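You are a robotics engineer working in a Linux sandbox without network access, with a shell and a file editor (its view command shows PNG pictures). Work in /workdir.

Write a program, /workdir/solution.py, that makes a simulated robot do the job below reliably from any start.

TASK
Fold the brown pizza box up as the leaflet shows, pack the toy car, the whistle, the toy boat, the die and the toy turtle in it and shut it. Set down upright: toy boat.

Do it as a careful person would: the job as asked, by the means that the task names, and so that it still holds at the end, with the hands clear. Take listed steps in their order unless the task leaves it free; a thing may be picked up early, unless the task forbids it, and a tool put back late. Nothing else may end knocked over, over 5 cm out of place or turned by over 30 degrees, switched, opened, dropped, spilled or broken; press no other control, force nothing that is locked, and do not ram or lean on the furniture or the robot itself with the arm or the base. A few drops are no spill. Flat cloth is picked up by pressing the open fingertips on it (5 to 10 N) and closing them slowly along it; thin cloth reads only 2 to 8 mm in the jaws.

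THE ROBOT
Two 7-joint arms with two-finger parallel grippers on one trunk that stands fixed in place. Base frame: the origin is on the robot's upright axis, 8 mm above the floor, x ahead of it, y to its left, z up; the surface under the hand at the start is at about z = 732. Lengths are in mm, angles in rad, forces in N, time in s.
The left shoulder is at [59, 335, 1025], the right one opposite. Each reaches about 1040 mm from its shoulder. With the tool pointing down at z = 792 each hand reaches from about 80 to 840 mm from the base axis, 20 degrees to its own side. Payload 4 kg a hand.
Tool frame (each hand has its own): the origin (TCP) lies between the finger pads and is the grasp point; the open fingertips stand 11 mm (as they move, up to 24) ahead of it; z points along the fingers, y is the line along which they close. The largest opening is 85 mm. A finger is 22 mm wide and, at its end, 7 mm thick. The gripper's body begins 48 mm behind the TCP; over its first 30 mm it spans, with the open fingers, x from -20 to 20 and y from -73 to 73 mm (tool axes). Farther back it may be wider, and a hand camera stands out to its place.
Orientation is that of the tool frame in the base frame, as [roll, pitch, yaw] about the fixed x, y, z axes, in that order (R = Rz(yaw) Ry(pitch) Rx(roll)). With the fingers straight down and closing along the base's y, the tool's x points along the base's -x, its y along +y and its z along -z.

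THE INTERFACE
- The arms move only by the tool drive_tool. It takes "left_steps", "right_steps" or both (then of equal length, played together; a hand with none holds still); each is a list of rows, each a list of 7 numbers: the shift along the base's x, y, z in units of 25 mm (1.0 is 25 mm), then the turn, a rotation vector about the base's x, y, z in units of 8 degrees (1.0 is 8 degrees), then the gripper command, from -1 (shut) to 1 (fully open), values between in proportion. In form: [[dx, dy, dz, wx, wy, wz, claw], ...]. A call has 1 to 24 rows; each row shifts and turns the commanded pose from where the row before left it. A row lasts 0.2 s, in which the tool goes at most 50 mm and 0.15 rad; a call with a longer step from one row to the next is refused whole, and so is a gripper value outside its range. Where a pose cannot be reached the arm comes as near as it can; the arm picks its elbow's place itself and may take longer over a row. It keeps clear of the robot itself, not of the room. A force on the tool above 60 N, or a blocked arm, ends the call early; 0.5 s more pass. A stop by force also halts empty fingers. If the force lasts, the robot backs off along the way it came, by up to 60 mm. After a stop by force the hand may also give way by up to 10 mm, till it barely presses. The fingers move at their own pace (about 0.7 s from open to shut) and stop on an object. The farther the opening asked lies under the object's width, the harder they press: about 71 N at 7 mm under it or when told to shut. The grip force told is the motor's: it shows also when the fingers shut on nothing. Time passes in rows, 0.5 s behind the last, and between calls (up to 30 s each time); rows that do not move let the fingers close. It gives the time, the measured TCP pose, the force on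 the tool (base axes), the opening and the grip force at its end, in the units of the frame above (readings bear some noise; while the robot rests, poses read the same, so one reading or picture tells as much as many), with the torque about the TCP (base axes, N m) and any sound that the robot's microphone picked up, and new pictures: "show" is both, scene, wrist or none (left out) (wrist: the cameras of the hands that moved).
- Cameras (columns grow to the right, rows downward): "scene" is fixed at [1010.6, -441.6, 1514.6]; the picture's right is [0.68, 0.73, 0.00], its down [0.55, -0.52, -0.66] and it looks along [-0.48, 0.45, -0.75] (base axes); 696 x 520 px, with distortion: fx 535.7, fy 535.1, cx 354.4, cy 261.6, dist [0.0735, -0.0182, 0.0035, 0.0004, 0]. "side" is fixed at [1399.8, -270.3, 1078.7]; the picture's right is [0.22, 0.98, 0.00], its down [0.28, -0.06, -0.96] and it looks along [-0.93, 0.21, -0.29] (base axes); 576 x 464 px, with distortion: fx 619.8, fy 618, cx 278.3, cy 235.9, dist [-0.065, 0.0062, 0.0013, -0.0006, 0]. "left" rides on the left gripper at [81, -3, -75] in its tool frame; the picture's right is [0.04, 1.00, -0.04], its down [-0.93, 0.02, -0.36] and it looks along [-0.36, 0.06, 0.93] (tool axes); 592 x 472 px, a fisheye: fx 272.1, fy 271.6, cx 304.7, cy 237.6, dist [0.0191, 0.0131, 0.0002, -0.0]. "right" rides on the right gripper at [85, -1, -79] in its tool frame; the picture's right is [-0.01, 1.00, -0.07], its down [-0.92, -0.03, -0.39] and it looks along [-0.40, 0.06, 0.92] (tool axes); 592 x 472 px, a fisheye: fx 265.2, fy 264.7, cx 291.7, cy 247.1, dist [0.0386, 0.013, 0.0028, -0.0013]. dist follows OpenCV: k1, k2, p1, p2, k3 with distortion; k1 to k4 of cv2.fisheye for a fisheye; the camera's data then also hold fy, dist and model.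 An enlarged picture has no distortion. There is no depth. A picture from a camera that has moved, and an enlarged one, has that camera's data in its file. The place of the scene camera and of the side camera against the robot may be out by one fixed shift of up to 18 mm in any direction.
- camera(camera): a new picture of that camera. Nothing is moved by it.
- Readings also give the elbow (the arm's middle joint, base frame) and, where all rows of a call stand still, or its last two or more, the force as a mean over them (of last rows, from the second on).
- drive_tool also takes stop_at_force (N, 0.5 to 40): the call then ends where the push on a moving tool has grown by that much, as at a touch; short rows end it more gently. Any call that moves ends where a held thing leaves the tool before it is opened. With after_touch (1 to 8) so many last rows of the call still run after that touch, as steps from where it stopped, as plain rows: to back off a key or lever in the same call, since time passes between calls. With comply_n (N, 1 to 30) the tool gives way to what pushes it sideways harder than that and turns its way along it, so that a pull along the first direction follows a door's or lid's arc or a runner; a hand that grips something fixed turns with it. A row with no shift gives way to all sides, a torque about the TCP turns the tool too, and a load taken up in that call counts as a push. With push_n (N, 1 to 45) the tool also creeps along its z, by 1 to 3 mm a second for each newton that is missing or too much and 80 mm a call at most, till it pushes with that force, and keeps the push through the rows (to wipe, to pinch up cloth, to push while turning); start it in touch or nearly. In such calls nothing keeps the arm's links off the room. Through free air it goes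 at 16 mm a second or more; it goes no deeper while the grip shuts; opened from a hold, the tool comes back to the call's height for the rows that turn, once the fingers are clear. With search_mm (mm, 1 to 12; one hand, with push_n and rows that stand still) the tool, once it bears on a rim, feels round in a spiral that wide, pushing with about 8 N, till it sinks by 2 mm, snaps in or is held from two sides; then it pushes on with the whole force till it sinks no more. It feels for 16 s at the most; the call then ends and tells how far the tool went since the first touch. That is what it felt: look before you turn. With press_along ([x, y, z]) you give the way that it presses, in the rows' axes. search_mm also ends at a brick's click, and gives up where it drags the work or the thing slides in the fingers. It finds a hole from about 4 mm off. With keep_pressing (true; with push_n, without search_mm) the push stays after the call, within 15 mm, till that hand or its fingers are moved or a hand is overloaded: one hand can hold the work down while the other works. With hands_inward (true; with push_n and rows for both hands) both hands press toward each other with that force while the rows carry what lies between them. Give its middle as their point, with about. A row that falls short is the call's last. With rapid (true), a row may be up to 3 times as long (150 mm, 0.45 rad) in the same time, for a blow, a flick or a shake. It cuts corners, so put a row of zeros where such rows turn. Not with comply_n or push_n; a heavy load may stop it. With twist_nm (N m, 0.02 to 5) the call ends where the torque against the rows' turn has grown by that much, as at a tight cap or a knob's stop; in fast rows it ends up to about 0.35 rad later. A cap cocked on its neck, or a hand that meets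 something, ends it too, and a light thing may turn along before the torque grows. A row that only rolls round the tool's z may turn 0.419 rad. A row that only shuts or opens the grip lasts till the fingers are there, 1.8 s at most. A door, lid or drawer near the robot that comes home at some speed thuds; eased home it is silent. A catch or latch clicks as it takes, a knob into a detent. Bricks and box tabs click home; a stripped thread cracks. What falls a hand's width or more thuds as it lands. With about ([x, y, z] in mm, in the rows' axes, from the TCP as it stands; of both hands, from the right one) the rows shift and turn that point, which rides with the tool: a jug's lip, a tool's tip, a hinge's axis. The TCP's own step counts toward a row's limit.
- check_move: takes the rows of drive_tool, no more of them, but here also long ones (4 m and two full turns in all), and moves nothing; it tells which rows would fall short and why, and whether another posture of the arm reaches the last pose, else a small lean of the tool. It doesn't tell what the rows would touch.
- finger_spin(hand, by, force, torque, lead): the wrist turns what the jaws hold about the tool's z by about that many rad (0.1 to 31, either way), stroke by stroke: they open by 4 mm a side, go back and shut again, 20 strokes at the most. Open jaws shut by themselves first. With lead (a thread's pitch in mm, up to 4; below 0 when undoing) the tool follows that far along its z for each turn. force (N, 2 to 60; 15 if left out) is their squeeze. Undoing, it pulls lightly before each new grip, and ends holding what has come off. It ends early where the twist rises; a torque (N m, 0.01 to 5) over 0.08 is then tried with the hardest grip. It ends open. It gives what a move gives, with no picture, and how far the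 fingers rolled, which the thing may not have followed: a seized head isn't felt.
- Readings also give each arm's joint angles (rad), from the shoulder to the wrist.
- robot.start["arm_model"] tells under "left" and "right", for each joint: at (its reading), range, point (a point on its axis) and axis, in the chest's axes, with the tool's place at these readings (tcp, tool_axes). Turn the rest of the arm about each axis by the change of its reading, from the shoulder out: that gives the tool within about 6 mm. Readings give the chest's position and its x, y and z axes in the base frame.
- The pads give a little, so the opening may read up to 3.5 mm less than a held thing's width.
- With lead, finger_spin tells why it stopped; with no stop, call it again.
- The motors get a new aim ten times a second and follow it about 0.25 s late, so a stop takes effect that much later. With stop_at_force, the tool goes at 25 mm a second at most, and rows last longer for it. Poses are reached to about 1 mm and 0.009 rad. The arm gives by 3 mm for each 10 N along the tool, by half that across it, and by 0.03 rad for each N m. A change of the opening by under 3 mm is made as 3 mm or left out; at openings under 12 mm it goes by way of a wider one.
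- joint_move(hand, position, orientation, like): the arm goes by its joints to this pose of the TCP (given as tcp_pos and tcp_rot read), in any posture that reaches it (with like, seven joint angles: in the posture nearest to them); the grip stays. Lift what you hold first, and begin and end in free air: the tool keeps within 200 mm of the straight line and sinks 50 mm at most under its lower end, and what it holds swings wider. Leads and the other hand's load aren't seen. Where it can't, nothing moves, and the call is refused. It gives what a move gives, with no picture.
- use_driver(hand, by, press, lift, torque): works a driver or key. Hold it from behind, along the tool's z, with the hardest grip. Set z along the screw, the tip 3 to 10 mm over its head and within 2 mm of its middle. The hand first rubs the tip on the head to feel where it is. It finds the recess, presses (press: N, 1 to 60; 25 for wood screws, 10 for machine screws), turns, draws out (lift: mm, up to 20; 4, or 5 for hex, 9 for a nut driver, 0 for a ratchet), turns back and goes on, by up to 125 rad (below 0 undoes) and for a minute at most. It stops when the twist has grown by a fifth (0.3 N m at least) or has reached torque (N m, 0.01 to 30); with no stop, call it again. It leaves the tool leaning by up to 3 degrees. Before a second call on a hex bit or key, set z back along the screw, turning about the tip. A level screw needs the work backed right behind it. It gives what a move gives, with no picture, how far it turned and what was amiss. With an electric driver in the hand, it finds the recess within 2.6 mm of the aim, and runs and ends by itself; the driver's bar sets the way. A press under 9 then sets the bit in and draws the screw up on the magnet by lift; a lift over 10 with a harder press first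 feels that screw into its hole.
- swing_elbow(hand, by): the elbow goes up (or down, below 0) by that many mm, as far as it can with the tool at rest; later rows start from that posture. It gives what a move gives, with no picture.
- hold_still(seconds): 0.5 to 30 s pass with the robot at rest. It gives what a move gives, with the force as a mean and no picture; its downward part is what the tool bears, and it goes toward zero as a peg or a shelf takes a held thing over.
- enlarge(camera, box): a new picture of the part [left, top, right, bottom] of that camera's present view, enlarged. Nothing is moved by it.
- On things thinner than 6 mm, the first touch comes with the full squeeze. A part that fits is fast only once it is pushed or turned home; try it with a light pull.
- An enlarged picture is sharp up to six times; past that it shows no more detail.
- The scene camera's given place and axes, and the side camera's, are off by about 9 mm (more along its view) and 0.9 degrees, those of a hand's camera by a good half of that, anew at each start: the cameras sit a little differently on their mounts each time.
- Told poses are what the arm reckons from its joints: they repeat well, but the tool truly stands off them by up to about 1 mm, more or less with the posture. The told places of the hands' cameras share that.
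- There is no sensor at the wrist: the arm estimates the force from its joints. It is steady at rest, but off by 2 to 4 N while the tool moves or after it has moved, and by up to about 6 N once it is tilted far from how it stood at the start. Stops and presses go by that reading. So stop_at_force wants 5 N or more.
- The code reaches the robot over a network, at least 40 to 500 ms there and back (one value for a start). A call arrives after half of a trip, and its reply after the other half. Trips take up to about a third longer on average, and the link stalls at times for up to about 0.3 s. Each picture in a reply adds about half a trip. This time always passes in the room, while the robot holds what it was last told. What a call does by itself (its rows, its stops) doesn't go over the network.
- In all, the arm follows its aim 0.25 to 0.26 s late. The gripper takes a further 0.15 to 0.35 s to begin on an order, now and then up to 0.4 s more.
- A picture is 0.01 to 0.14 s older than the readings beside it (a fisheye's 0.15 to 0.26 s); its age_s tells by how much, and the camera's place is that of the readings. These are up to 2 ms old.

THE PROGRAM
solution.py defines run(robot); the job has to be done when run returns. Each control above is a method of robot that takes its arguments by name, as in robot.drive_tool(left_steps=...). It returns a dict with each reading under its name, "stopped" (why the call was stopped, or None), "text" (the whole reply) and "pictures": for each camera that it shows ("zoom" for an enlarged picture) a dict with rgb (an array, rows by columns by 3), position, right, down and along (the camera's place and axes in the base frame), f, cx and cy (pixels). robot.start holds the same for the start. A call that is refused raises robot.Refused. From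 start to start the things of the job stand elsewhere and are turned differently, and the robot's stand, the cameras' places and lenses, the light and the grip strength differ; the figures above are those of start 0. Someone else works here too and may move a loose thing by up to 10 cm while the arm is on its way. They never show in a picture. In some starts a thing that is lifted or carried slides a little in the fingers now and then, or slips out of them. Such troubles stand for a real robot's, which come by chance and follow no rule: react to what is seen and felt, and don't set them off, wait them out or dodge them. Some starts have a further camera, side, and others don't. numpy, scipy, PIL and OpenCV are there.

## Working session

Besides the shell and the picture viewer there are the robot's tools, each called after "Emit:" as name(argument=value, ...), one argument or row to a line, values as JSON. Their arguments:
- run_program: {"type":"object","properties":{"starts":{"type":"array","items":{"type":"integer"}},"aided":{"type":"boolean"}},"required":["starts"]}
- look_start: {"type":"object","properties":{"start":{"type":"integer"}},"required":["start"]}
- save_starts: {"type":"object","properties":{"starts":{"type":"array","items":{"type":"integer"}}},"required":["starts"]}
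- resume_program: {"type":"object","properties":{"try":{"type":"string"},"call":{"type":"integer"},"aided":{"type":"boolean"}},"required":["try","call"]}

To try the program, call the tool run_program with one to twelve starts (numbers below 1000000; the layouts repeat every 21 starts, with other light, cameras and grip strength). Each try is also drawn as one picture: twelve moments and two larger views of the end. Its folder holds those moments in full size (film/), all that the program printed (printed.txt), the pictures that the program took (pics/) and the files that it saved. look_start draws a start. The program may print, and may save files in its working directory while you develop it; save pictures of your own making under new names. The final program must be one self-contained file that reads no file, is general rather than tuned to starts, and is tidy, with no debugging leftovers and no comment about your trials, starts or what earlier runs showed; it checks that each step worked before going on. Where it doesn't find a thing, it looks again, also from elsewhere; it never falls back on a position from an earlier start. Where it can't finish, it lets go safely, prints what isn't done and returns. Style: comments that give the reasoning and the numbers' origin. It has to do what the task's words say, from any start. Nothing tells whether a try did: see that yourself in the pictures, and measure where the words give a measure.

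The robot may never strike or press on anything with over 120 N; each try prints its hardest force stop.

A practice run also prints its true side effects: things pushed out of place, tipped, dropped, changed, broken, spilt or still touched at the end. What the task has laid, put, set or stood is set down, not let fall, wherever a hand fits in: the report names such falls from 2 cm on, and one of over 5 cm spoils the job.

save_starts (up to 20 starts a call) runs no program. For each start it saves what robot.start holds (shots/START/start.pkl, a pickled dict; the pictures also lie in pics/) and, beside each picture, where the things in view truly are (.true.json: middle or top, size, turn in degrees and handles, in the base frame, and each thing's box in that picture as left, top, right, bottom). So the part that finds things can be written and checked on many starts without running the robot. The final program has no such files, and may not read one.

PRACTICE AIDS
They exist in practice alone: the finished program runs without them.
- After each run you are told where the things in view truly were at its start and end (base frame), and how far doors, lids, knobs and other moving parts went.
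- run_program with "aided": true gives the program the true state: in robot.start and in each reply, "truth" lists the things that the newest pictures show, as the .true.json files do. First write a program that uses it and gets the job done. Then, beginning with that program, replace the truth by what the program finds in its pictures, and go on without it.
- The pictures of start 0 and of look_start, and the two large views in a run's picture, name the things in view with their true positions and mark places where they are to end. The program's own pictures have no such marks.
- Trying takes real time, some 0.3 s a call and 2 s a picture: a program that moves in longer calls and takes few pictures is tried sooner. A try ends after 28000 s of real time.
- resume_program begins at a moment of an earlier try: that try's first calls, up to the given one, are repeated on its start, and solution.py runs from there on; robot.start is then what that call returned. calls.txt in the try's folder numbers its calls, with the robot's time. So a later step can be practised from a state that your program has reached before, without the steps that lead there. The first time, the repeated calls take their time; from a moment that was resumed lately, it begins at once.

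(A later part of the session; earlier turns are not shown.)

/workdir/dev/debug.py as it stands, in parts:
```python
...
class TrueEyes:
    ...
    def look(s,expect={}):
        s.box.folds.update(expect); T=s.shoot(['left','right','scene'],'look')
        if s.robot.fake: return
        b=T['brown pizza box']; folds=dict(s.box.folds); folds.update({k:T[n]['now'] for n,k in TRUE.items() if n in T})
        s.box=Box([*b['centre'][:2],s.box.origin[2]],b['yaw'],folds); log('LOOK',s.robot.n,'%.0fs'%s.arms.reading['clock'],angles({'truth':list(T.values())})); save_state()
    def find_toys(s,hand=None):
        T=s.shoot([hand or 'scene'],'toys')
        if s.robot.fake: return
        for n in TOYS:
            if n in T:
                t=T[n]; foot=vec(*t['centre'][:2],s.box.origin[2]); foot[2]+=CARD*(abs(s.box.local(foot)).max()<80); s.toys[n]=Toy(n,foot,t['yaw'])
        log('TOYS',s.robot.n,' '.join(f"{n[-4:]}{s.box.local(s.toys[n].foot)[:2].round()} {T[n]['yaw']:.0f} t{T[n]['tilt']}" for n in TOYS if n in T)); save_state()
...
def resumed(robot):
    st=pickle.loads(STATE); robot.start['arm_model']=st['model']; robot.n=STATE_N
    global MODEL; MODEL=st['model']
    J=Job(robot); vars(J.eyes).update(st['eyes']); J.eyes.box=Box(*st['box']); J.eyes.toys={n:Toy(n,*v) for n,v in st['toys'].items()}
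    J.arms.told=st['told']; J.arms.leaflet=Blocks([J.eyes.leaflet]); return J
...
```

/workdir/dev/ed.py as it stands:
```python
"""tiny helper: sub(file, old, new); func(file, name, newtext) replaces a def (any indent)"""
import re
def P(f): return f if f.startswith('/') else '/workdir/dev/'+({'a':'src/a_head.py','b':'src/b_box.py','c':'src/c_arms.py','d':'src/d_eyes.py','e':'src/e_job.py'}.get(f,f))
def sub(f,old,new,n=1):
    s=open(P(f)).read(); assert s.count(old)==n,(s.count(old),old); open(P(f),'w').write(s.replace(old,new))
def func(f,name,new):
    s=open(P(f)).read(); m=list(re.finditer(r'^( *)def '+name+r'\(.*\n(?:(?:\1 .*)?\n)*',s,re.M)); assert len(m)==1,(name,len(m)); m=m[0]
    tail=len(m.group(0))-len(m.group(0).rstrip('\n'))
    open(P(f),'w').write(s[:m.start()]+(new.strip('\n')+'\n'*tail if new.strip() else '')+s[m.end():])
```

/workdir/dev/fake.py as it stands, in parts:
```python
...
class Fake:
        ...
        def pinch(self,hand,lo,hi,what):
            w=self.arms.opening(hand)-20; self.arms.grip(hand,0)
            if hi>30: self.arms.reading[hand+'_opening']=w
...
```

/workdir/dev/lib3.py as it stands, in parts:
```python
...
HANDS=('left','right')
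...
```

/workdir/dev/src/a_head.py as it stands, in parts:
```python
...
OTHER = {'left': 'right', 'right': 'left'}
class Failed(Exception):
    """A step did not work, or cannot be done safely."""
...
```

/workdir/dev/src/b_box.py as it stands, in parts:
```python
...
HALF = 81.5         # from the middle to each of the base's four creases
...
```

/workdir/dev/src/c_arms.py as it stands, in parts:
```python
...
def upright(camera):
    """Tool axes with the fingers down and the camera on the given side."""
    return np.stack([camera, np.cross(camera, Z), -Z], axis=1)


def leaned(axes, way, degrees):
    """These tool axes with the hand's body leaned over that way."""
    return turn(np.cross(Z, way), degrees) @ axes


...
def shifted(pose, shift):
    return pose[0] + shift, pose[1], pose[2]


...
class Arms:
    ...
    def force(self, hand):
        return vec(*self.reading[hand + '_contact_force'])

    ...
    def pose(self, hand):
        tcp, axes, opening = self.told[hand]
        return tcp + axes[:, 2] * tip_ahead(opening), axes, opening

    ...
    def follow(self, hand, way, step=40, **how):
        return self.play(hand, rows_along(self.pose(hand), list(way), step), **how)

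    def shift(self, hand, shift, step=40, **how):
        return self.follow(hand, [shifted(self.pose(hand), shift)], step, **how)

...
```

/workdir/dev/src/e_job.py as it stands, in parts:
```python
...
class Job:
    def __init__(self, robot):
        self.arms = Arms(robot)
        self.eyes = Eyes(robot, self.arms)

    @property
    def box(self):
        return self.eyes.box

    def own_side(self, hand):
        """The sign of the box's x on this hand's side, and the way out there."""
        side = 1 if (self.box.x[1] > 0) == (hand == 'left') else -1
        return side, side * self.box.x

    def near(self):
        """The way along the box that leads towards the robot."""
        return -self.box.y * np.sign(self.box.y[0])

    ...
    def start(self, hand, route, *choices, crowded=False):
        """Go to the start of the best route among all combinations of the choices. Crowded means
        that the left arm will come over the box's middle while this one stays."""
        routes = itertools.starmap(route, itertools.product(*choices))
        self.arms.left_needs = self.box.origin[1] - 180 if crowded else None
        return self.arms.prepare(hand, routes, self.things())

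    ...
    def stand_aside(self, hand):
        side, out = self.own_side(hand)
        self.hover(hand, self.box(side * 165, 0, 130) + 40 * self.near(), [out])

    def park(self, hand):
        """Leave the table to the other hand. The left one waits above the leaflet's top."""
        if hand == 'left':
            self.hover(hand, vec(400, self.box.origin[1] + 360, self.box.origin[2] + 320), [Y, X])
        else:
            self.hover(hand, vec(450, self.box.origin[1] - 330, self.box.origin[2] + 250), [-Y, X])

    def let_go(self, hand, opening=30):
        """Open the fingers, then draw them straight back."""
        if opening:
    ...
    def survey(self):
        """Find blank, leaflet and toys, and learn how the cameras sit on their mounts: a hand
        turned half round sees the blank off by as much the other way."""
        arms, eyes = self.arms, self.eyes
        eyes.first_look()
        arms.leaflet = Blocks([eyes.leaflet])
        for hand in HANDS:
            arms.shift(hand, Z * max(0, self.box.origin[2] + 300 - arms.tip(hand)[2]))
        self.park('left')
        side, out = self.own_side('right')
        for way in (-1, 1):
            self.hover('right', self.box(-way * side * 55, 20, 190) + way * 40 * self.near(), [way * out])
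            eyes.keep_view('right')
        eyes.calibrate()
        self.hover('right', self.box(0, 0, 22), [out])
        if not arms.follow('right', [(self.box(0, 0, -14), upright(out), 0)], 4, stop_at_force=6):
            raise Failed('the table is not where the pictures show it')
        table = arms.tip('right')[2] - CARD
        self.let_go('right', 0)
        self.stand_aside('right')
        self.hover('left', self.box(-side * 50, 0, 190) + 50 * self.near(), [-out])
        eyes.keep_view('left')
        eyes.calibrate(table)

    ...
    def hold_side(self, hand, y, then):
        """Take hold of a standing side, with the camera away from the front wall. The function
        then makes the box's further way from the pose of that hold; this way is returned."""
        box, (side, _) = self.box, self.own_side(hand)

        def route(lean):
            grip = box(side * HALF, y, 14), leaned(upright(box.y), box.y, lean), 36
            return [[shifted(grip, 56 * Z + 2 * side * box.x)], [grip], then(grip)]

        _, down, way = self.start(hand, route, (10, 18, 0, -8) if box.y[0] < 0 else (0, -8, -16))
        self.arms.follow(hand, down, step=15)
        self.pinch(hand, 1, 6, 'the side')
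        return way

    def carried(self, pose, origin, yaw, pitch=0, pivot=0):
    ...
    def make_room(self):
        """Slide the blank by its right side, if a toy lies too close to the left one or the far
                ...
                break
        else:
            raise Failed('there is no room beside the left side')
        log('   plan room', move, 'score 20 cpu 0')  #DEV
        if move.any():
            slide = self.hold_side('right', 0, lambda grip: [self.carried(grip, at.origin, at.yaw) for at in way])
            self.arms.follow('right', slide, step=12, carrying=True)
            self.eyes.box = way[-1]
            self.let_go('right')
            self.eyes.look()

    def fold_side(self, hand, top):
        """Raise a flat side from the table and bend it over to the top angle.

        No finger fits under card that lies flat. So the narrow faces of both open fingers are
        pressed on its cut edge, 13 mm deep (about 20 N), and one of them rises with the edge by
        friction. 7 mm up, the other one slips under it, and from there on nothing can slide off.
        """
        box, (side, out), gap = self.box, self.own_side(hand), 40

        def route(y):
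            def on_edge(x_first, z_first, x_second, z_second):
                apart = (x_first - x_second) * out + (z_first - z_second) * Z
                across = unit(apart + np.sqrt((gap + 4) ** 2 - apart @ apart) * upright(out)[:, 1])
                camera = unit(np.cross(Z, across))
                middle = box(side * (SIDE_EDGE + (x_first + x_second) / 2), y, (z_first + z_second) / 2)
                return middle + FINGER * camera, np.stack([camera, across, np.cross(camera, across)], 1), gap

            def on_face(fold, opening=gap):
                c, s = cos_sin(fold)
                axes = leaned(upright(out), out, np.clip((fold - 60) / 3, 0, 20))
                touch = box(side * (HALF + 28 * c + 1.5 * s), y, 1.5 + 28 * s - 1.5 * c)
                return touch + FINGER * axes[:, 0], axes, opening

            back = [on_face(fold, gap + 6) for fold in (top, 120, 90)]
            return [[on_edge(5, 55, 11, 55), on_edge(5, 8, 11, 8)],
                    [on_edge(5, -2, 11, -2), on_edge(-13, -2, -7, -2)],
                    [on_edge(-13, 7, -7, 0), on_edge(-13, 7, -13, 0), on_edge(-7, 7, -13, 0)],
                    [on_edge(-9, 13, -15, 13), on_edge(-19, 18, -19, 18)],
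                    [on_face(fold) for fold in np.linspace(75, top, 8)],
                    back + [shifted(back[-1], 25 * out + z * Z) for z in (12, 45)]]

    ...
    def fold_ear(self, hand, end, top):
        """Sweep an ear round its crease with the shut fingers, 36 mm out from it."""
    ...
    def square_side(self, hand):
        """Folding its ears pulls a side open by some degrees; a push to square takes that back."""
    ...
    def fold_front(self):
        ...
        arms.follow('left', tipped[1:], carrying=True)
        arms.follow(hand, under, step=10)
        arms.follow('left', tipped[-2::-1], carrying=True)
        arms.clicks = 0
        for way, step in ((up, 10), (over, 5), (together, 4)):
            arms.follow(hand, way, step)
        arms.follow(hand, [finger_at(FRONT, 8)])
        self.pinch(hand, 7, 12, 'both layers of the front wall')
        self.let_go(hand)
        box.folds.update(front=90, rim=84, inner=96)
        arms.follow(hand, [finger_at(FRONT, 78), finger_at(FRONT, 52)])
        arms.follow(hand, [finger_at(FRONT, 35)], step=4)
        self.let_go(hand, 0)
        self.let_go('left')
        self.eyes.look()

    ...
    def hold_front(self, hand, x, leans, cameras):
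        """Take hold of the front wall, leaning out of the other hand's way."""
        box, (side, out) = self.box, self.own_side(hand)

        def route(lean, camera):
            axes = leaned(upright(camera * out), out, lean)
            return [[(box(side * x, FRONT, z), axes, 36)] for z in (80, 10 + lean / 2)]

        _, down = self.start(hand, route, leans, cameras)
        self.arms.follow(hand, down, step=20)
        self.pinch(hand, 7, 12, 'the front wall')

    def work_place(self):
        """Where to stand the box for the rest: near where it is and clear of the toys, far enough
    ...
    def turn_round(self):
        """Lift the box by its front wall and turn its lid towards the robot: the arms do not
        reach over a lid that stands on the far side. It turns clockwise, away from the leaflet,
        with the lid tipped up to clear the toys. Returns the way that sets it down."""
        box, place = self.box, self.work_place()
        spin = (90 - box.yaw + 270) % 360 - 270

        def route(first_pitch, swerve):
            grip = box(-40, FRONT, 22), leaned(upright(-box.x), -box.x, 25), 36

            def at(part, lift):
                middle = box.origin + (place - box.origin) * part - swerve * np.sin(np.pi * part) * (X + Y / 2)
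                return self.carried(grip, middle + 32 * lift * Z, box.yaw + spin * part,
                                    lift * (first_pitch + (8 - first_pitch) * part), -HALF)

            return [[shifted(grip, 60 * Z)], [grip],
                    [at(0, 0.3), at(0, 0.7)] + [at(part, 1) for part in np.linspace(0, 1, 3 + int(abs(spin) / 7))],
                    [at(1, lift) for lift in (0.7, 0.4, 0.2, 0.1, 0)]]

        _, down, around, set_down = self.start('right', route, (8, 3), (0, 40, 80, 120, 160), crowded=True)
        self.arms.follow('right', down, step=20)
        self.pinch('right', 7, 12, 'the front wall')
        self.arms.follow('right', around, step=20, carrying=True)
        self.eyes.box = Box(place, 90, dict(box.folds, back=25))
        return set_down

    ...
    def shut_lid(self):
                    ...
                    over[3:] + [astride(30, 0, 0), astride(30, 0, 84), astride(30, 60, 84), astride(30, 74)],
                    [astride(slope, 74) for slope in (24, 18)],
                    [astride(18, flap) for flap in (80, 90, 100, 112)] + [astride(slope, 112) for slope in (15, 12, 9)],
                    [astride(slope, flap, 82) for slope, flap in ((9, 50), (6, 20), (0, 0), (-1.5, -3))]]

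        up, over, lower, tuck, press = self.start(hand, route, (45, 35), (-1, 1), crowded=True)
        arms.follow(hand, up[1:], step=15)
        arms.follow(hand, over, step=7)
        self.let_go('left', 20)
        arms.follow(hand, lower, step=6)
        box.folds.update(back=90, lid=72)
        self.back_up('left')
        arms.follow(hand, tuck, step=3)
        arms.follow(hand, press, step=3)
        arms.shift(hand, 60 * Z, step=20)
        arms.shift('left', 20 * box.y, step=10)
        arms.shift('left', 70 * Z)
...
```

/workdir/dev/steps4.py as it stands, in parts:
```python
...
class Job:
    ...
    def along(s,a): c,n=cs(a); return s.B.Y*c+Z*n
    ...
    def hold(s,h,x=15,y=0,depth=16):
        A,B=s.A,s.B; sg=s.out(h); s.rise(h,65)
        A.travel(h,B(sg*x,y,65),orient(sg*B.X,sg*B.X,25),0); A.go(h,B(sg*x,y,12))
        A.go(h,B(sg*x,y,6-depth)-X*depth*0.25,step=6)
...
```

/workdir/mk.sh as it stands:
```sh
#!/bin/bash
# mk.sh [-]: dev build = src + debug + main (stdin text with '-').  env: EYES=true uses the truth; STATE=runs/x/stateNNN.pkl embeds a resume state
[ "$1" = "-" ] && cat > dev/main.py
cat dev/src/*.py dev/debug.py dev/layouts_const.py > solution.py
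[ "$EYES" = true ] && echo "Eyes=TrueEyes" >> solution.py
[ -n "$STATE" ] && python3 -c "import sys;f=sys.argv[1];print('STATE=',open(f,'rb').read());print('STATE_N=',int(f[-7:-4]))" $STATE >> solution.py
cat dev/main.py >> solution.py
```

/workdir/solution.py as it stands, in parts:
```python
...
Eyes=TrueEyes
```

```bash
cd /workdir; grep -v '   plan' runs/032_start2/log.txt | sed 's/<fold_sides_and_ears//' | cut -c1-170 | head -52; tail -3 runs/032_start2/log.txt | cut -c1-200; ls runs/032_start2
```

```text
  [1] survey l [397.1 -15.4 300.2] err [ 0.8 -0.   0.2] F [ 0.4 -0.1 -0.1] oF [0. 0. 0.] g 85.1 box[552, -69, 739] 99 t0 
  [2] survey r [-26.2 111.3 318.5] err [0. 0. 0.] F [ 0.   0.  -0.1] oF [ 0. -0. -0.] g 85.1 box[552, -69, 739] 99 t0 
  [4] hover<park l [380.7  93.2 320.5] err [ 1.3 -0.6  0.5] F [-0.4 -0.5 -0.1] oF [0. 0. 0.] g 0.0 box[552, -69, 739] 99 t0 
  [5] hover<survey r [-53.9 -19.9 190.4] err [1.1 0.1 0.4] F [-1.2 -0.3  2.2] oF [-0. -0.  0.] g 0.0 box[552, -69, 739] 99 t0 
  [8] hover<survey r [ 55.4  59.7 190.6] err [ 0.4 -0.3  0.6] F [-0.6 -1.   1.3] oF [ 0. -1.  0.] g 0.0 box[552, -69, 739] 99 t0 
  [13] hover<survey r [ 0.5 -0.3 21.9] err [ 0.5 -0.3 -0.1] F [-1.1  0.7  1.6] oF [ 1. -0.  1.] g 0.0 box[552, -69, 739] 99 t0 
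   ! stopped in row 7 (right hand): the force on the tool changed by as much as was asked; the commanded pose now lies on the row's line, as far along as the tool got
  [14] survey r [-0.5  0.   2.8] err [0. 0. 0.] F [-1.1 -0.7  2.7] oF [ 1. -0.  1.] g 0.0 box[553, -69, 739] 99 t0 
  [15] let_go<survey r [-0.1  0.  72.7] err [ 0.5  0.1 -0.1] F [-1.3 -0.6  1. ] oF [ 1. -1.  1.] g 0.0 box[553, -69, 739] 99 t0 
  [16] hover<stand_aside r [-164.6   40.1  130.6] err [0.4 0.1 0.6] F [-0.9 -0.9  1.9] oF [ 2. -0.  1.] g 0.0 box[553, -69, 739] 99 t0 
  [17] hover<survey l [ 50.4  49.5 190.8] err [ 0.4 -0.5  0.8] F [ 0.5 -0.4 -0.5] oF [-1. -1.  2.] g 0.0 box[553, -69, 739] 99 t0 
table 736.8 true 737.0
  [20] press_base l [15.4 -0.  69.1] err [ 0.4 -0.  -0.9] F [ 0.4 -0.2  2.3] oF [-1. -1.  1.] g 0.0 box[553, -69, 739] 99 t0 
  [21] press_base l [15.8 -0.2 12.2] err [ 0.8 -0.2  0.2] F [-0.  1.  2.] oF [-1. -1.  1.] g 0.0 box[553, -69, 739] 99 t0 
  [22] press_base l [14.7 -0.3  7.4] err [-0.9 -4.2 17.4] F [ 5.3  2.  29.4] oF [-1. -1.  1.] g 0.0 box[554, -71, 739] 99 t0 
  [23] fold_side r [-141.2    0.7   55. ] err [ 0.4 -0.8 -0. ] F [ 0.4 -1.6  2.3] oF [ 5.  2. 29.] g 39.9 box[554, -71, 739] 99 t0 
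  [24] fold_side r [-140.9    1.2    8. ] err [ 0.7 -0.3 -0. ] F [-0.5  0.1  0. ] oF [ 5.  2. 30.] g 39.9 box[554, -71, 739] 99 t0 
  [25] fold_side r [-135.1    2.4   -1.8] err [-11.5   0.9   0.2] F [-16.7   1.5   1. ] oF [ 8.  2. 29.] g 39.9 box[554, -68, 739] 98 t0 
  [26] fold_side r [-133.9   -1.2    1.9] err [-10.3   0.3  -1.6] F [-14.5   0.5   0.5] oF [ 9.  1. 29.] g 39.6 box[554, -67, 739] 98 t0 s-=10
  [27] fold_side r [-121.4   -0.8   18.3] err [-6.7 -0.8  0.3] F [-10.8  -1.8   3.1] oF [ 9.  1. 29.] g 39.9 box[554, -67, 739] 98 t0 s-=43
  [28] fold_side r [-66.8  -1.6  17.1] err [-0.9 -1.6  8.8] F [-5.3  0.7 16. ] oF [ 9.  1. 28.] g 40.3 box[554, -67, 739] 98 t0 s-=142 fe-=-16 be-=-16
  [30] fold_side r [-118.     0.9   72.3] err [ 0.8  0.9 -0.3] F [-1.2 -0.7  0.4] oF [ 5.  0. 27.] g 45.9 box[555, -69, 739] 99 t0 s-=86 fe-=-12 be-=-12
LOOK 34 67s box[555, -69, 739] 99 t0 s-=86 fe-=-12 be-=-12
  [35] let_go l [46.8  7.1 53.8] err [1.1 0.2 0.4] F [ 1.3 -0.1  1.4] oF [-1. -1.  1.] g 0.0 box[549, -64, 739] 99 t0 s-=86 fe-=-12 be-=-12
  [36] hover<stand_aside l [165.8  39.6 130.7] err [ 0.8 -0.4  0.7] F [-0.2 -0.8  0.4] oF [-1. -0.  1.] g 0.0 box[549, -64, 739] 99 t0 s-=86 fe-=-12 be-=-12
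TOYS 38  car[220.  83.] -165 t0 stle[205. 242.] 132 t0 boat[195. -95.] 17 t0 die[174. 183.] -146 t0 rtle[ 204. -169.] -110 t0
  [39] press_base r [-13.9   0.4  70.2] err [1.1 0.4 0.2] F [ 0.5 -0.9  1.4] oF [-1. -1.  0.] g 0.0 box[549, -64, 739] 99 t0 s-=86 fe-=-12 be-=-12
  [40] press_base r [-14.2  -0.1  11.5] err [ 0.8 -0.1 -0.5] F [ 1.2 -1.5  1.8] oF [-1. -1.  0.] g 0.0 box[549, -64, 739] 99 t0 s-=86 fe-=-12 be-=-12
  [41] press_base r [-13.8   0.4   7. ] err [ 0.6 -3.5 17. ] F [-1.6  3.5 30. ] oF [-1. -1.  0.] g 0.0 box[549, -64, 739] 99 t0 s-=86 fe-=-12 be-=-12
  [44] fold_side l [141.5  -1.4  54.7] err [-0.1  0.1 -0.3] F [0.5 0.  0.2] oF [-1.  3. 30.] g 40.3 box[549, -64, 739] 99 t0 s-=86 fe-=-12 be-=-12
  [45] fold_side l [141.4  -1.6   7.8] err [-0.2 -0.1 -0.2] F [ 1.7 -0.6  1.3] oF [-1.  3. 30.] g 40.3 box[549, -64, 739] 99 t0 s-=86 fe-=-12 be-=-12
  [46] fold_side l [133.9  -5.2   2.3] err [10.3 -3.7  4.3] F [15.6 -1.5 12. ] oF [-3.  2. 30.] g 41.2 box[551, -66, 739] 99 t0 s-=86 fe-=-12 be-=-12
  [47] fold_side l [135.5   0.6   4.7] err [11.9 -0.9  1.2] F [14.8 -0.2  7. ] oF [-7.  2. 30.] g 40.3 box[552, -69, 739] 100 t0 s-=86 fe-=-12 be-=-12
  [48] fold_side l [114.9  -1.   17.8] err [ 0.2 -1.  -0.2] F [ 2.1 -0.6  0. ] oF [-5.  1. 29.] g 40.3 box[552, -68, 739] 100 t0 s-=86 fe-=-12 be-=-12
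  [49] fold_side l [67.4 -0.3 10.8] err [ 0.4 -0.3 -0.2] F [ 0.1 -0.3  2.4] oF [-5.  1. 29.] g 40.3 box[552, -68, 739] 100 t0 s-=86 fe-=-12 be-=-12
  [51] fold_side l [119.1   0.5  72.7] err [0.3 0.5 0.1] F [ 0.9 -0.3  0.8] oF [-4.  1. 29.] g 46.5 box[552, -67, 739] 100 t0 s-=86 fe-=-12 be-=-12
LOOK 55 103s box[552, -67, 739] 100 t0 s-=86 fe-=-12 be-=-12
  [56] let_go r [-46.2   1.9  54. ] err [ 0.2 -0.2  0.6] F [-0.1 -1.4  2.6] oF [ 1. -0.  1.] g 0.0 box[547, -70, 739] 100 t0 s-=86 fe-=-12 be-=-12
  [57] hover<stand_aside l [165.4  39.6 129.7] err [ 0.4 -0.4 -0.3] F [ 0.6 -0.4  0.6] oF [-0. -1.  3.] g 0.0 box[547, -70, 739] 100 t0 s-=86 fe-=-12 be-=-12
  [58] press_base r [-44.4  -0.2  70.5] err [ 0.6 -0.2  0.5] F [-0.1 -0.5  2.8] oF [ 0. -1.  0.] g 0.0 box[547, -70, 739] 100 t0 s-=86 fe-=-12 be-=-12
  [59] press_base r [-44.    0.2  11.9] err [ 1.   0.2 -0.1] F [1.6 0.2 2.2] oF [-0. -1.  0.] g 0.0 box[547, -70, 739] 100 t0 s-=86 fe-=-12 be-=-12
  [60] press_base r [-44.2   0.5   7.3] err [ 0.5 -1.5  9.3] F [-0.4  2.3 17.4] oF [-0. -1.  0.] g 0.0 box[547, -70, 739] 100 t0 s-=86 fe-=-12 be-=-12
  [61] fold_ear l [122.  102.1  65.1] err [ 0.4  0.3 -0.5] F [ 0.8 -1.3  1.9] oF [-0.  2. 18.] g 0.0 box[547, -70, 739] 100 t0 s-=86 fe-=-12 be-=-12
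  [62] fold_ear l [56.6 49.6 18.7] err [-0.5  0.2 -0.4] F [0.3 0.6 0.5] oF [-1.  2. 18.] g 0.0 box[547, -70, 739] 100 t0 s-=86 fe-=-12 be-=-12
  [64] fold_ear l [ 70.7 110.3  72.9] err [0.8 0.2 0.1] F [-0.6  0.2 -0.3] oF [-0.  2. 17.] g 0.0 box[547, -70, 739] 100 t0 s-=86 fe-=-12 be-=-12
  [65] fold_ear l [ 120.4 -101.5   66.3] err [-1.2  0.3  0.7] F [ 0.7 -0.1 -0.1] oF [-0.  2. 17.] g 0.0 box[547, -70, 739] 100 t0 s-=86 fe-=-12 be-=-12
  [66] fold_ear l [ 54.5 -52.1  18.9] err [-0.  -0.2 -0.6] F [-0.   0.4  1.1] oF [-0.  2. 17.] g 0.0 box[547, -70, 739] 100 t0 s-=86 fe-=-12 be-=-12
  [68] fold_ear l [  70.2 -110.    72.6] err [ 0.4  0.1 -0.2] F [-0.3 -0.   0.7] oF [-0.  2. 17.] g 0.0 box[547, -70, 739] 100 t0 s-=86 fe-=-12 be-=-12
LOOK 72 131s box[547, -70, 739] 100 t0 s-=86 fe-=-12 be-=-12
  [73] let_go r [-72.2  -3.   61.5] err [-0.1  0.5  0.1] F [ 0.7 -1.7  3. ] oF [-0. -0.  1.] g 0.0 box[546, -72, 739] 100 t0 s-=86 fe-=-12 be-=-12
  [74] hover<stand_aside r [-164.5   40.3  130.4] err [0.5 0.3 0.4] F [ 0.2 -0.1  1.6] oF [-0. -0.  1.] g 0.0 box[546, -72, 739] 100 t0 s-=86 fe-=-12 be-=-12
  [75] press_base l [45.4 -0.7 69.8] err [ 0.4 -0.7 -0.2] F [-0.5 -0.6  2.4] oF [0. 0. 2.] g 0.0 box[546, -72, 739] 100 t0 s-=86 be-=-12
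  [95] hold_side<fold_front l [80.7 30.9 14.4] err [-0.8  0.9  0.4] F [-0.4 -2.   0.3] oF [-1. -1.  1.] g 37.0 box[544, -70, 739] 100 t0 s-=87 fe-=82 be-=88
  [96] pinch<hold_side l [81.3 31.4 13.9] err [-0.2  1.4 -0.1] F [-0.5 -1.7 -0.3] oF [-1. -1.  1.] g 0.0 box[544, -70, 739] 100 t0 s-=87 fe-=82 be-=88
STUCK the left hand did not get hold of the side run:1317 > run:1182 > fold_front:794 > hold_side:631 > pinch:573
calls.txt
film
film.png
log.txt
look007.pkl
look010.pkl
look019.pkl
look034.pkl
look038.pkl
look055.pkl
look072.pkl
look091.pkl
pics
printed.txt
solution.py
state034.pkl
state038.pkl
state055.pkl
state072.pkl
state091.pkl
```

```bash
cd /workdir && grep -H '^edge\|^liftB2' runs/0[12]*/log.txt | cut -c6-190 | sed 's#/log.txt##' | awk '!s[$0]++' | tail -30
```

```text
013_start4:liftB2 r [123.3   0.3  20. ] err [8.6 0.3 2. ] F [16.1  1.7  5.6] box[498.0, -71.0, 739.0] -97.0 t0 rs=42
013_start4:edge l [-135.7    2.7    0.3] err [-12.1   1.2   2.3] F [-17.8  -2.6   4.2] box[498.0, -71.0, 739.0] -97.0 t0 rs=69 rfe=-1 rbe=-1
013_start4:liftB2 l [-124.8    0.5   18.5] err [-10.1   0.5   0.5] F [-14.3  -2.5   0.3] box[498.0, -71.0, 739.0] -97.0 t0 ls=38 rs=69 rfe=-1 rbe=-1
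015_start4:edge r [136.2  -2.9   0.1] err [12.6 -1.4  2.1] F [21.4 -0.9  8.8] box[497.0, -71.0, 739.0] -97.0 t0 
015_start4:liftB2 r [122.8  -0.2  20. ] err [ 8.1 -0.2  2. ] F [15.6  0.7  5.4] box[498.0, -71.0, 739.0] -97.0 t0 rs=42
015_start4:edge l [-135.5    2.2   -0. ] err [-11.9   0.7   2. ] F [-16.   -6.    3.8] box[498.0, -71.0, 739.0] -97.0 t0 rs=83 rfe=-1 rbe=-1
015_start4:liftB2 l [-124.9    0.2   18.4] err [-10.2   0.2   0.4] F [-13.2  -1.2   2.5] box[499.0, -72.0, 739.0] -97.0 t0 ls=38 rs=83 rfe=-1 rbe=-1
015_start7:edge r [-127.1   -0.1    0.2] err [-3.5 -1.6  2.2] F [-5.3 -1.1  6.2] box[535.0, -107.0, 735.0] 90.0 t0 
015_start7:liftB2 r [-114.1   -0.6   17.7] err [ 0.6 -0.6 -0.3] F [-0.2 -2.3 -1.3] box[535.0, -104.0, 735.0] 90.0 t0 
015_start7:edge l [ 81.4 -22.2  30.7] err [-42.2 -20.7  32.7] F [-0.   0.8 -0.9] box[535.0, -104.0, 735.0] 90.0 t0 
015_start7:liftB2 l [ 71.9 -21.5  50.7] err [-42.8 -21.5  32.7] F [-0.8 -0.2 -0.7] box[535.0, -104.0, 735.0] 90.0 t0 
020_start4:edge r [136.4  -1.8   0.2] err [12.8 -0.3  2.2] F [22.2  0.4  8.9] g 40.8 box[497.0, -71.0, 739.0] -97.0 t0 
020_start4:liftB2 r [124.1   0.6  18.9] err [9.4 0.6 0.9] F [16.9  0.8  4.4] g 40.4 box[498.0, -71.0, 739.0] -97.0 t0 rs=40
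020_start4:edge l [-135.9    2.8    0.2] err [-12.3   1.3   2.2] F [-15.7  -3.4   5. ] g 40.0 box[498.0, -71.0, 739.0] -97.0 t0 rs=82
020_start4:liftB2 l [-125.1    0.4   18.2] err [-10.4   0.4   0.2] F [-12.2  -3.2  -1.3] g 40.0 box[498.0, -71.0, 739.0] -97.0 t0 ls=38 rs=82
025_start4:edge r [136.5  -1.4   0.1] err [12.9  0.1  2.1] F [20.1  0.9  7.5] g 40.4 box[498.0, -72.0, 739.0] -97.0 t0 
026_start4:edge r [136.3  -1.8   0.2] err [12.7 -0.3  2.2] F [22.1 -0.7  8.1] g 40.8 box[498.0, -72.0, 739.0] -97.0 t0 
026_start4:liftB2 r [123.9   0.7  19.1] err [9.2 0.7 1.1] F [15.5  0.7  3.8] g 40.4 box[498.0, -71.0, 739.0] -97.0 t0 rs=40
026_start4:edge l [-135.9    3.7    0.3] err [-12.3   2.2   2.3] F [-16.6  -1.9   3.1] g 40.0 box[498.0, -71.0, 739.0] -97.0 t0 rs=88 rbe=-18 rfe=-18
026_start4:liftB2 l [-125.     1.2   18.1] err [-10.3   1.2   0.1] F [-14.6  -4.6   0.8] g 39.6 box[498.0, -71.0, 739.0] -97.0 t0 ls=38 rs=88 rbe=-18 rfe=-18
027_start6:edge r [134.6  -1.6  -0.2] err [11.  -0.1  1.8] F [15.  -1.6  3.8] g 40.8 box[554.0, -30.0, 741.0] -96.0 t0 
027_start6:liftB2 r [123.    0.3  18.4] err [8.3 0.3 0.4] F [11.5  2.1  0.4] g 40.8 box[555.0, -30.0, 741.0] -96.0 t0 rs=38
028_start6:edge r [135.2  -2.   -0.2] err [11.6 -0.5  1.8] F [16.6 -0.6  4.6] g 40.8 box[554.0, -30.0, 741.0] -96.0 t0 
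028_start6:liftB2 r [122.9   0.5  18.8] err [8.2 0.5 0.8] F [12.   1.9  0.5] g 40.8 box[555.0, -30.0, 741.0] -96.0 t0 rs=40
028_start6:edge l [-124.8    7.    14.9] err [-1.2  5.5 16.9] F [0.6 0.7 0.5] g 40.5 box[556.0, -26.0, 741.0] -96.0 t0 rs=84 rbe=-6 rfe=-6
028_start6:liftB2 l [-116.4    6.    35.1] err [-1.7  6.  17.1] F [0.8 0.8 1.7] g 40.5 box[556.0, -26.0, 741.0] -96.0 t0 rs=84 rbe=-6 rfe=-6
029_start6:edge r [135.4  -2.3  -0.2] err [11.8 -0.8  1.8] F [17.1 -0.9  4.1] g 40.8 box[554.0, -31.0, 741.0] -96.0 t0 
029_start6:liftB2 r [122.7   0.6  19.1] err [8.  0.6 1.1] F [11.7  1.6  0.3] g 40.5 box[555.0, -30.0, 741.0] -96.0 t0 rs=40
029_start6:edge l [-135.3    3.    -0.2] err [-11.7   1.5   1.8] F [-13.6   0.5   6.8] g 39.4 box[553.0, -30.0, 741.0] -96.0 t0 rs=84 rbe=-5 rfe=-5
029_start6:liftB2 l [-123.7   -0.    16.3] err [-9.  -0.  -1.7] F [-10.5  -0.2   1.5] g 39.4 box[553.0, -33.0, 741.0] -96.0 t0 ls=35 rs=84 rbe=-5 rfe=-5
```

```bash
cd /workdir/dev
python3 - <<'E'
from ed import *
sub('e','''        self.eyes = Eyes(robot, self.arms)
''','''        self.eyes = Eyes(robot, self.arms)
        self.holds = {}   # for a hand that holds the box: how, and its way back to where it lets go
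''')
func('e','let_go','''
    def draw_back(self, hand, opening=None):
        """Open the fingers if asked, then draw them straight back."""
        if opening:
            self.arms.grip(hand, opening)
        self.arms.shift(hand, -70 * self.arms.pose(hand)[1][:, 2], step=20)

    def let_go(self, hand):
        """End a hold. A press is undone the way it was made, or the pads drag the box along."""
        if hand in self.holds:
            how, way_back = self.holds.pop(hand)
            self.arms.follow(hand, way_back, step=12)
            self.draw_back(hand, None if 'press' in how else 22)
''')
sub('e',"        self.let_go('right', 0)\n        self.stand_aside('right')\n","        self.draw_back('right')\n        self.stand_aside('right')\n")
func('e','press_base','''
    def press_base(self, hand, how):
        """Pin the base to the table with the shut fingers, leaning out of the other hand's way.

        The arm is a spring of about 1.7 N/mm, so the depth asked for sets the force: 28 N near
        the middle against the push on a side's edge, 16 N farther out for the ears. Pressed down,
        the arm also pushes away from the robot, by a quarter of that.
        """
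        if self.holds.get(hand, [None])[0] == how:
            return
        for either in HANDS:
            self.let_go(either)
        self.stand_aside(OTHER[hand])
        box, (side, out) = self.box, self.own_side(hand)
        x, depth = {'firm press': (15, 16), 'light press': (45, 8)}[how]

        def route(lean):
            axes = leaned(leaned(upright(out), out, 25), self.near(), lean)
            return [[(box(side * x, 0, z), axes, 0) for z in (70, 12)],
                    [(box(side * x, 0, 6 - depth) - X * depth / 4, axes, 0)]]

        down, press = self.start(hand, route, (0, 10, 20))
        self.arms.follow(hand, down[1:])
        self.arms.follow(hand, [shifted(down[1], -5 * Z)] + press, step=6)
        self.holds[hand] = how, [shifted(down[1], -5 * Z), down[1]]
        if self.arms.force(hand)[2] < depth / 2:
            raise Failed(f'the {hand} hand does not bear on the base')
''')
sub('e','''        self.pinch(hand, 1, 6, 'the side')
        return way''','''        self.pinch(hand, 1, 6, 'the side')
        self.holds[hand] = 'side', []
        return way''')
sub('e','''        box, (side, _) = self.box, self.own_side(hand)

        def route(lean):
            grip = box(side * HALF, y, 14)''','''        for either in HANDS:
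            self.let_go(either)
        self.stand_aside(OTHER[hand])
        box, (side, _) = self.box, self.own_side(hand)

        def route(lean):
            grip = box(side * HALF, y, 14)''')
sub('e','''        box, (side, out), gap = self.box, self.own_side(hand), 40
''','''        if hand == 'left':
            self.eyes.find_toys()
            self.make_room()
        self.press_base(OTHER[hand], 'firm press')
        self.eyes.look()
        box, (side, out), gap = self.box, self.own_side(hand), 40
''')
sub('e','''[[on_edge(5, 55, 11, 55), on_edge(5, 8, 11, 8)],
                    [on_edge(5, -2, 11, -2),''','''[[on_edge(7, 55, 11, 55), on_edge(7, 8, 11, 8)],
                    [on_edge(7, -2, 11, -2),''')
sub('e','''            self.let_go('right')
            self.eyes.look()
''','''            self.let_go('right')
''')
func('e','fold_sides_and_ears','''
    def fold_ears(self, hand):
        self.press_base(OTHER[hand], 'light press')
        self.fold_ear(hand, 1, 160)
        self.fold_ear(hand, -1, 155)
        if hand == 'right':
            self.square_side(hand)
        self.eyes.look()

    def fold_sides_and_ears(self):
        self.fold_side('right', 161)
        self.fold_side('left', 157)
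        for hand in HANDS:
            self.fold_ears(hand)
''')
sub('e','''        self.let_go(hand)
        box.folds.update(front=90''','''        self.draw_back(hand, 30)
        box.folds.update(front=90''')
sub('e',"        self.let_go(hand, 0)\n","        self.arms.shift(hand, 60 * Z, step=12)\n")
sub('e','''        self.pinch(hand, 7, 12, 'the front wall')
''','''        self.pinch(hand, 7, 12, 'the front wall')
        self.holds[hand] = 'front', []
''')
sub('e','''        self.arms.follow('right', around, step=20, carrying=True)
''','''        self.arms.follow('right', around, step=20, carrying=True)
        self.holds['right'] = 'front', set_down[-1:]
''')
sub('e',"self.let_go('left', 20)","self.let_go('left')")
E
cd ..; export OMP_NUM_THREADS=1; EYES=true ./mk.sh && time python3 dev/fake.py 2 7 | cut -c1-230 | sed "s/Failed('the .* hand has no clear way')//"
```

```text
2 621s 325 calls cpu 4 ok | 
7 614s 326 calls cpu 3 ok | 
real	0m6.170s
user	0m10.671s
sys	0m0.096s
```

Emit:
run_program(
  starts=[2],
  aided=true,
)

```text
start 2: the program ran to its end; ended at 607 s after 326 calls; force stops 0; side effects: none; picture: runs/033_start2/film.png
truly, at the start (base frame, mm): brown pizza box middle [552.0, -69.0, 739.0], turned 99.0 degrees; toy car middle [439.0, 135.0, 748.0], turned -165.0 degrees; brown pizza box inside top [550.0, -70.0, 740.0], turned 99.0 degrees; whistle middle [284.0, 96.0, 747.0], turned 132.0 degrees; toy boat middle [618.0, 138.0, 752.0], turned 17.0 degrees; die middle [347.0, 74.0, 750.0], turned -146.0 degrees; toy turtle middle [690.0, 159.0, 747.0], turned -110.0 degrees; box leaflet middle [551.0, 313.0, 870.0], turned 7.0 degrees; brown pizza box back wall middle [451.0, -85.0, 739.0], turned to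 -0.0 degrees (shut 90.0, open 0.0); brown pizza box left back ear middle [468.0, -186.0, 739.0], turned to 0.0 degrees (shut 90.0, open 0.0); brown pizza box lid middle [355.0, -101.0, 739.0], turned to 0.0 degrees (shut 90.0, open 0.0); brown pizza box left lid wing middle [367.0, -193.0, 739.0], turned to 0.0 degrees (shut 90.0, open 0.0); brown pizza box right back ear middle [436.0, 15.0, 739.0], turned to 0.0 degrees (shut 90.0, open 0.0); brown pizza box left side middle [568.0, -170.0, 739.0], turned to -0.0 degrees (shut 90.0, open 0.0); brown pizza box right lid wing middle [338.0, -10.0, 739.0], turned to 0.0 degrees (shut 90.0, open 0.0); brown pizza box right side middle [536.0, 31.0, 739.0], turned to 0.0 degrees (shut 90.0, open 0.0)
truly, at the end (base frame, mm): brown pizza box middle [591.0, -81.0, 739.0], turned 92.0 degrees; toy car middle [545.0, -34.0, 751.0], turned -177.0 degrees; brown pizza box inside top [589.0, -81.0, 740.0], turned 92.0 degrees; whistle middle [618.0, -39.0, 750.0], turned -178.0 degrees; toy boat middle [548.0, -123.0, 755.0], turned 3.0 degrees; die middle [583.0, -83.0, 753.0], turned -87.0 degrees; toy turtle middle [624.0, -120.0, 750.0], turned 3.0 degrees; box leaflet middle [551.0, 313.0, 870.0], turned 7.0 degrees; brown pizza box left back ear middle [515.0, -143.0, 759.0], turned to 89.4 degrees (shut 90.0, open 0.0); brown pizza box left lid wing middle [589.0, -158.0, 763.0], turned to 91.6 degrees (shut 90.0, open 0.0); brown pizza box left side middle [594.0, -163.0, 759.0], turned to 89.3 degrees (shut 90.0, open 0.0); folded orange t-shirt middle [380.0, 539.0, 768.0], turned 96.0 degrees; brown pizza box back wall middle [508.0, -84.0, 759.0], turned to 87.0 degrees (shut 90.0, open 0.0); folded orange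 t-shirt middle [371.0, 534.0, 747.0], turned 94.0 degrees; brown pizza box lid middle [584.0, -81.0, 778.0], turned to 94.0 degrees (shut 90.0, open 0.0); brown pizza box left front ear middle [672.0, -134.0, 759.0], turned to 89.5 degrees (shut 90.0, open 0.0)
truly, parts that move: brown pizza box back wall turns from 90 (shut) to 0 (open) degrees: -0 at the start, -0.3 to 90.6 on the way, 87 at the end; brown pizza box left back ear turns from 90 (shut) to 0 (open) degrees: 0 at the start, -25.4 to 157.3 on the way, 89.4 at the end; brown pizza box lid turns from 90 (shut) to 0 (open) degrees: 0 at the start, -1 to 94 on the way, 94 at the end; brown pizza box left lid wing turns from 90 (shut) to 0 (open) degrees: 0 at the start, 0 to 157 on the way, 91.6 at the end; brown pizza box right back ear turns from 90 (shut) to 0 (open) degrees: 0 at the start, -16.4 to 157.5 on the way, 89.3 at the end; brown pizza box left side turns from 90 (shut) to 0 (open) degrees: -0 at the start, -0 to 145 on the way, 89.3 at the end; brown pizza box right lid wing turns from 90 (shut) to 0 (open) degrees: 0 at the start, 0 to 151.7 on the way, 87.4 at the end; brown pizza box right side turns from 90 (shut) to 0 (open) degrees: 0 at the start, 0 to 141.8 on the way, 89.8 at the end
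```

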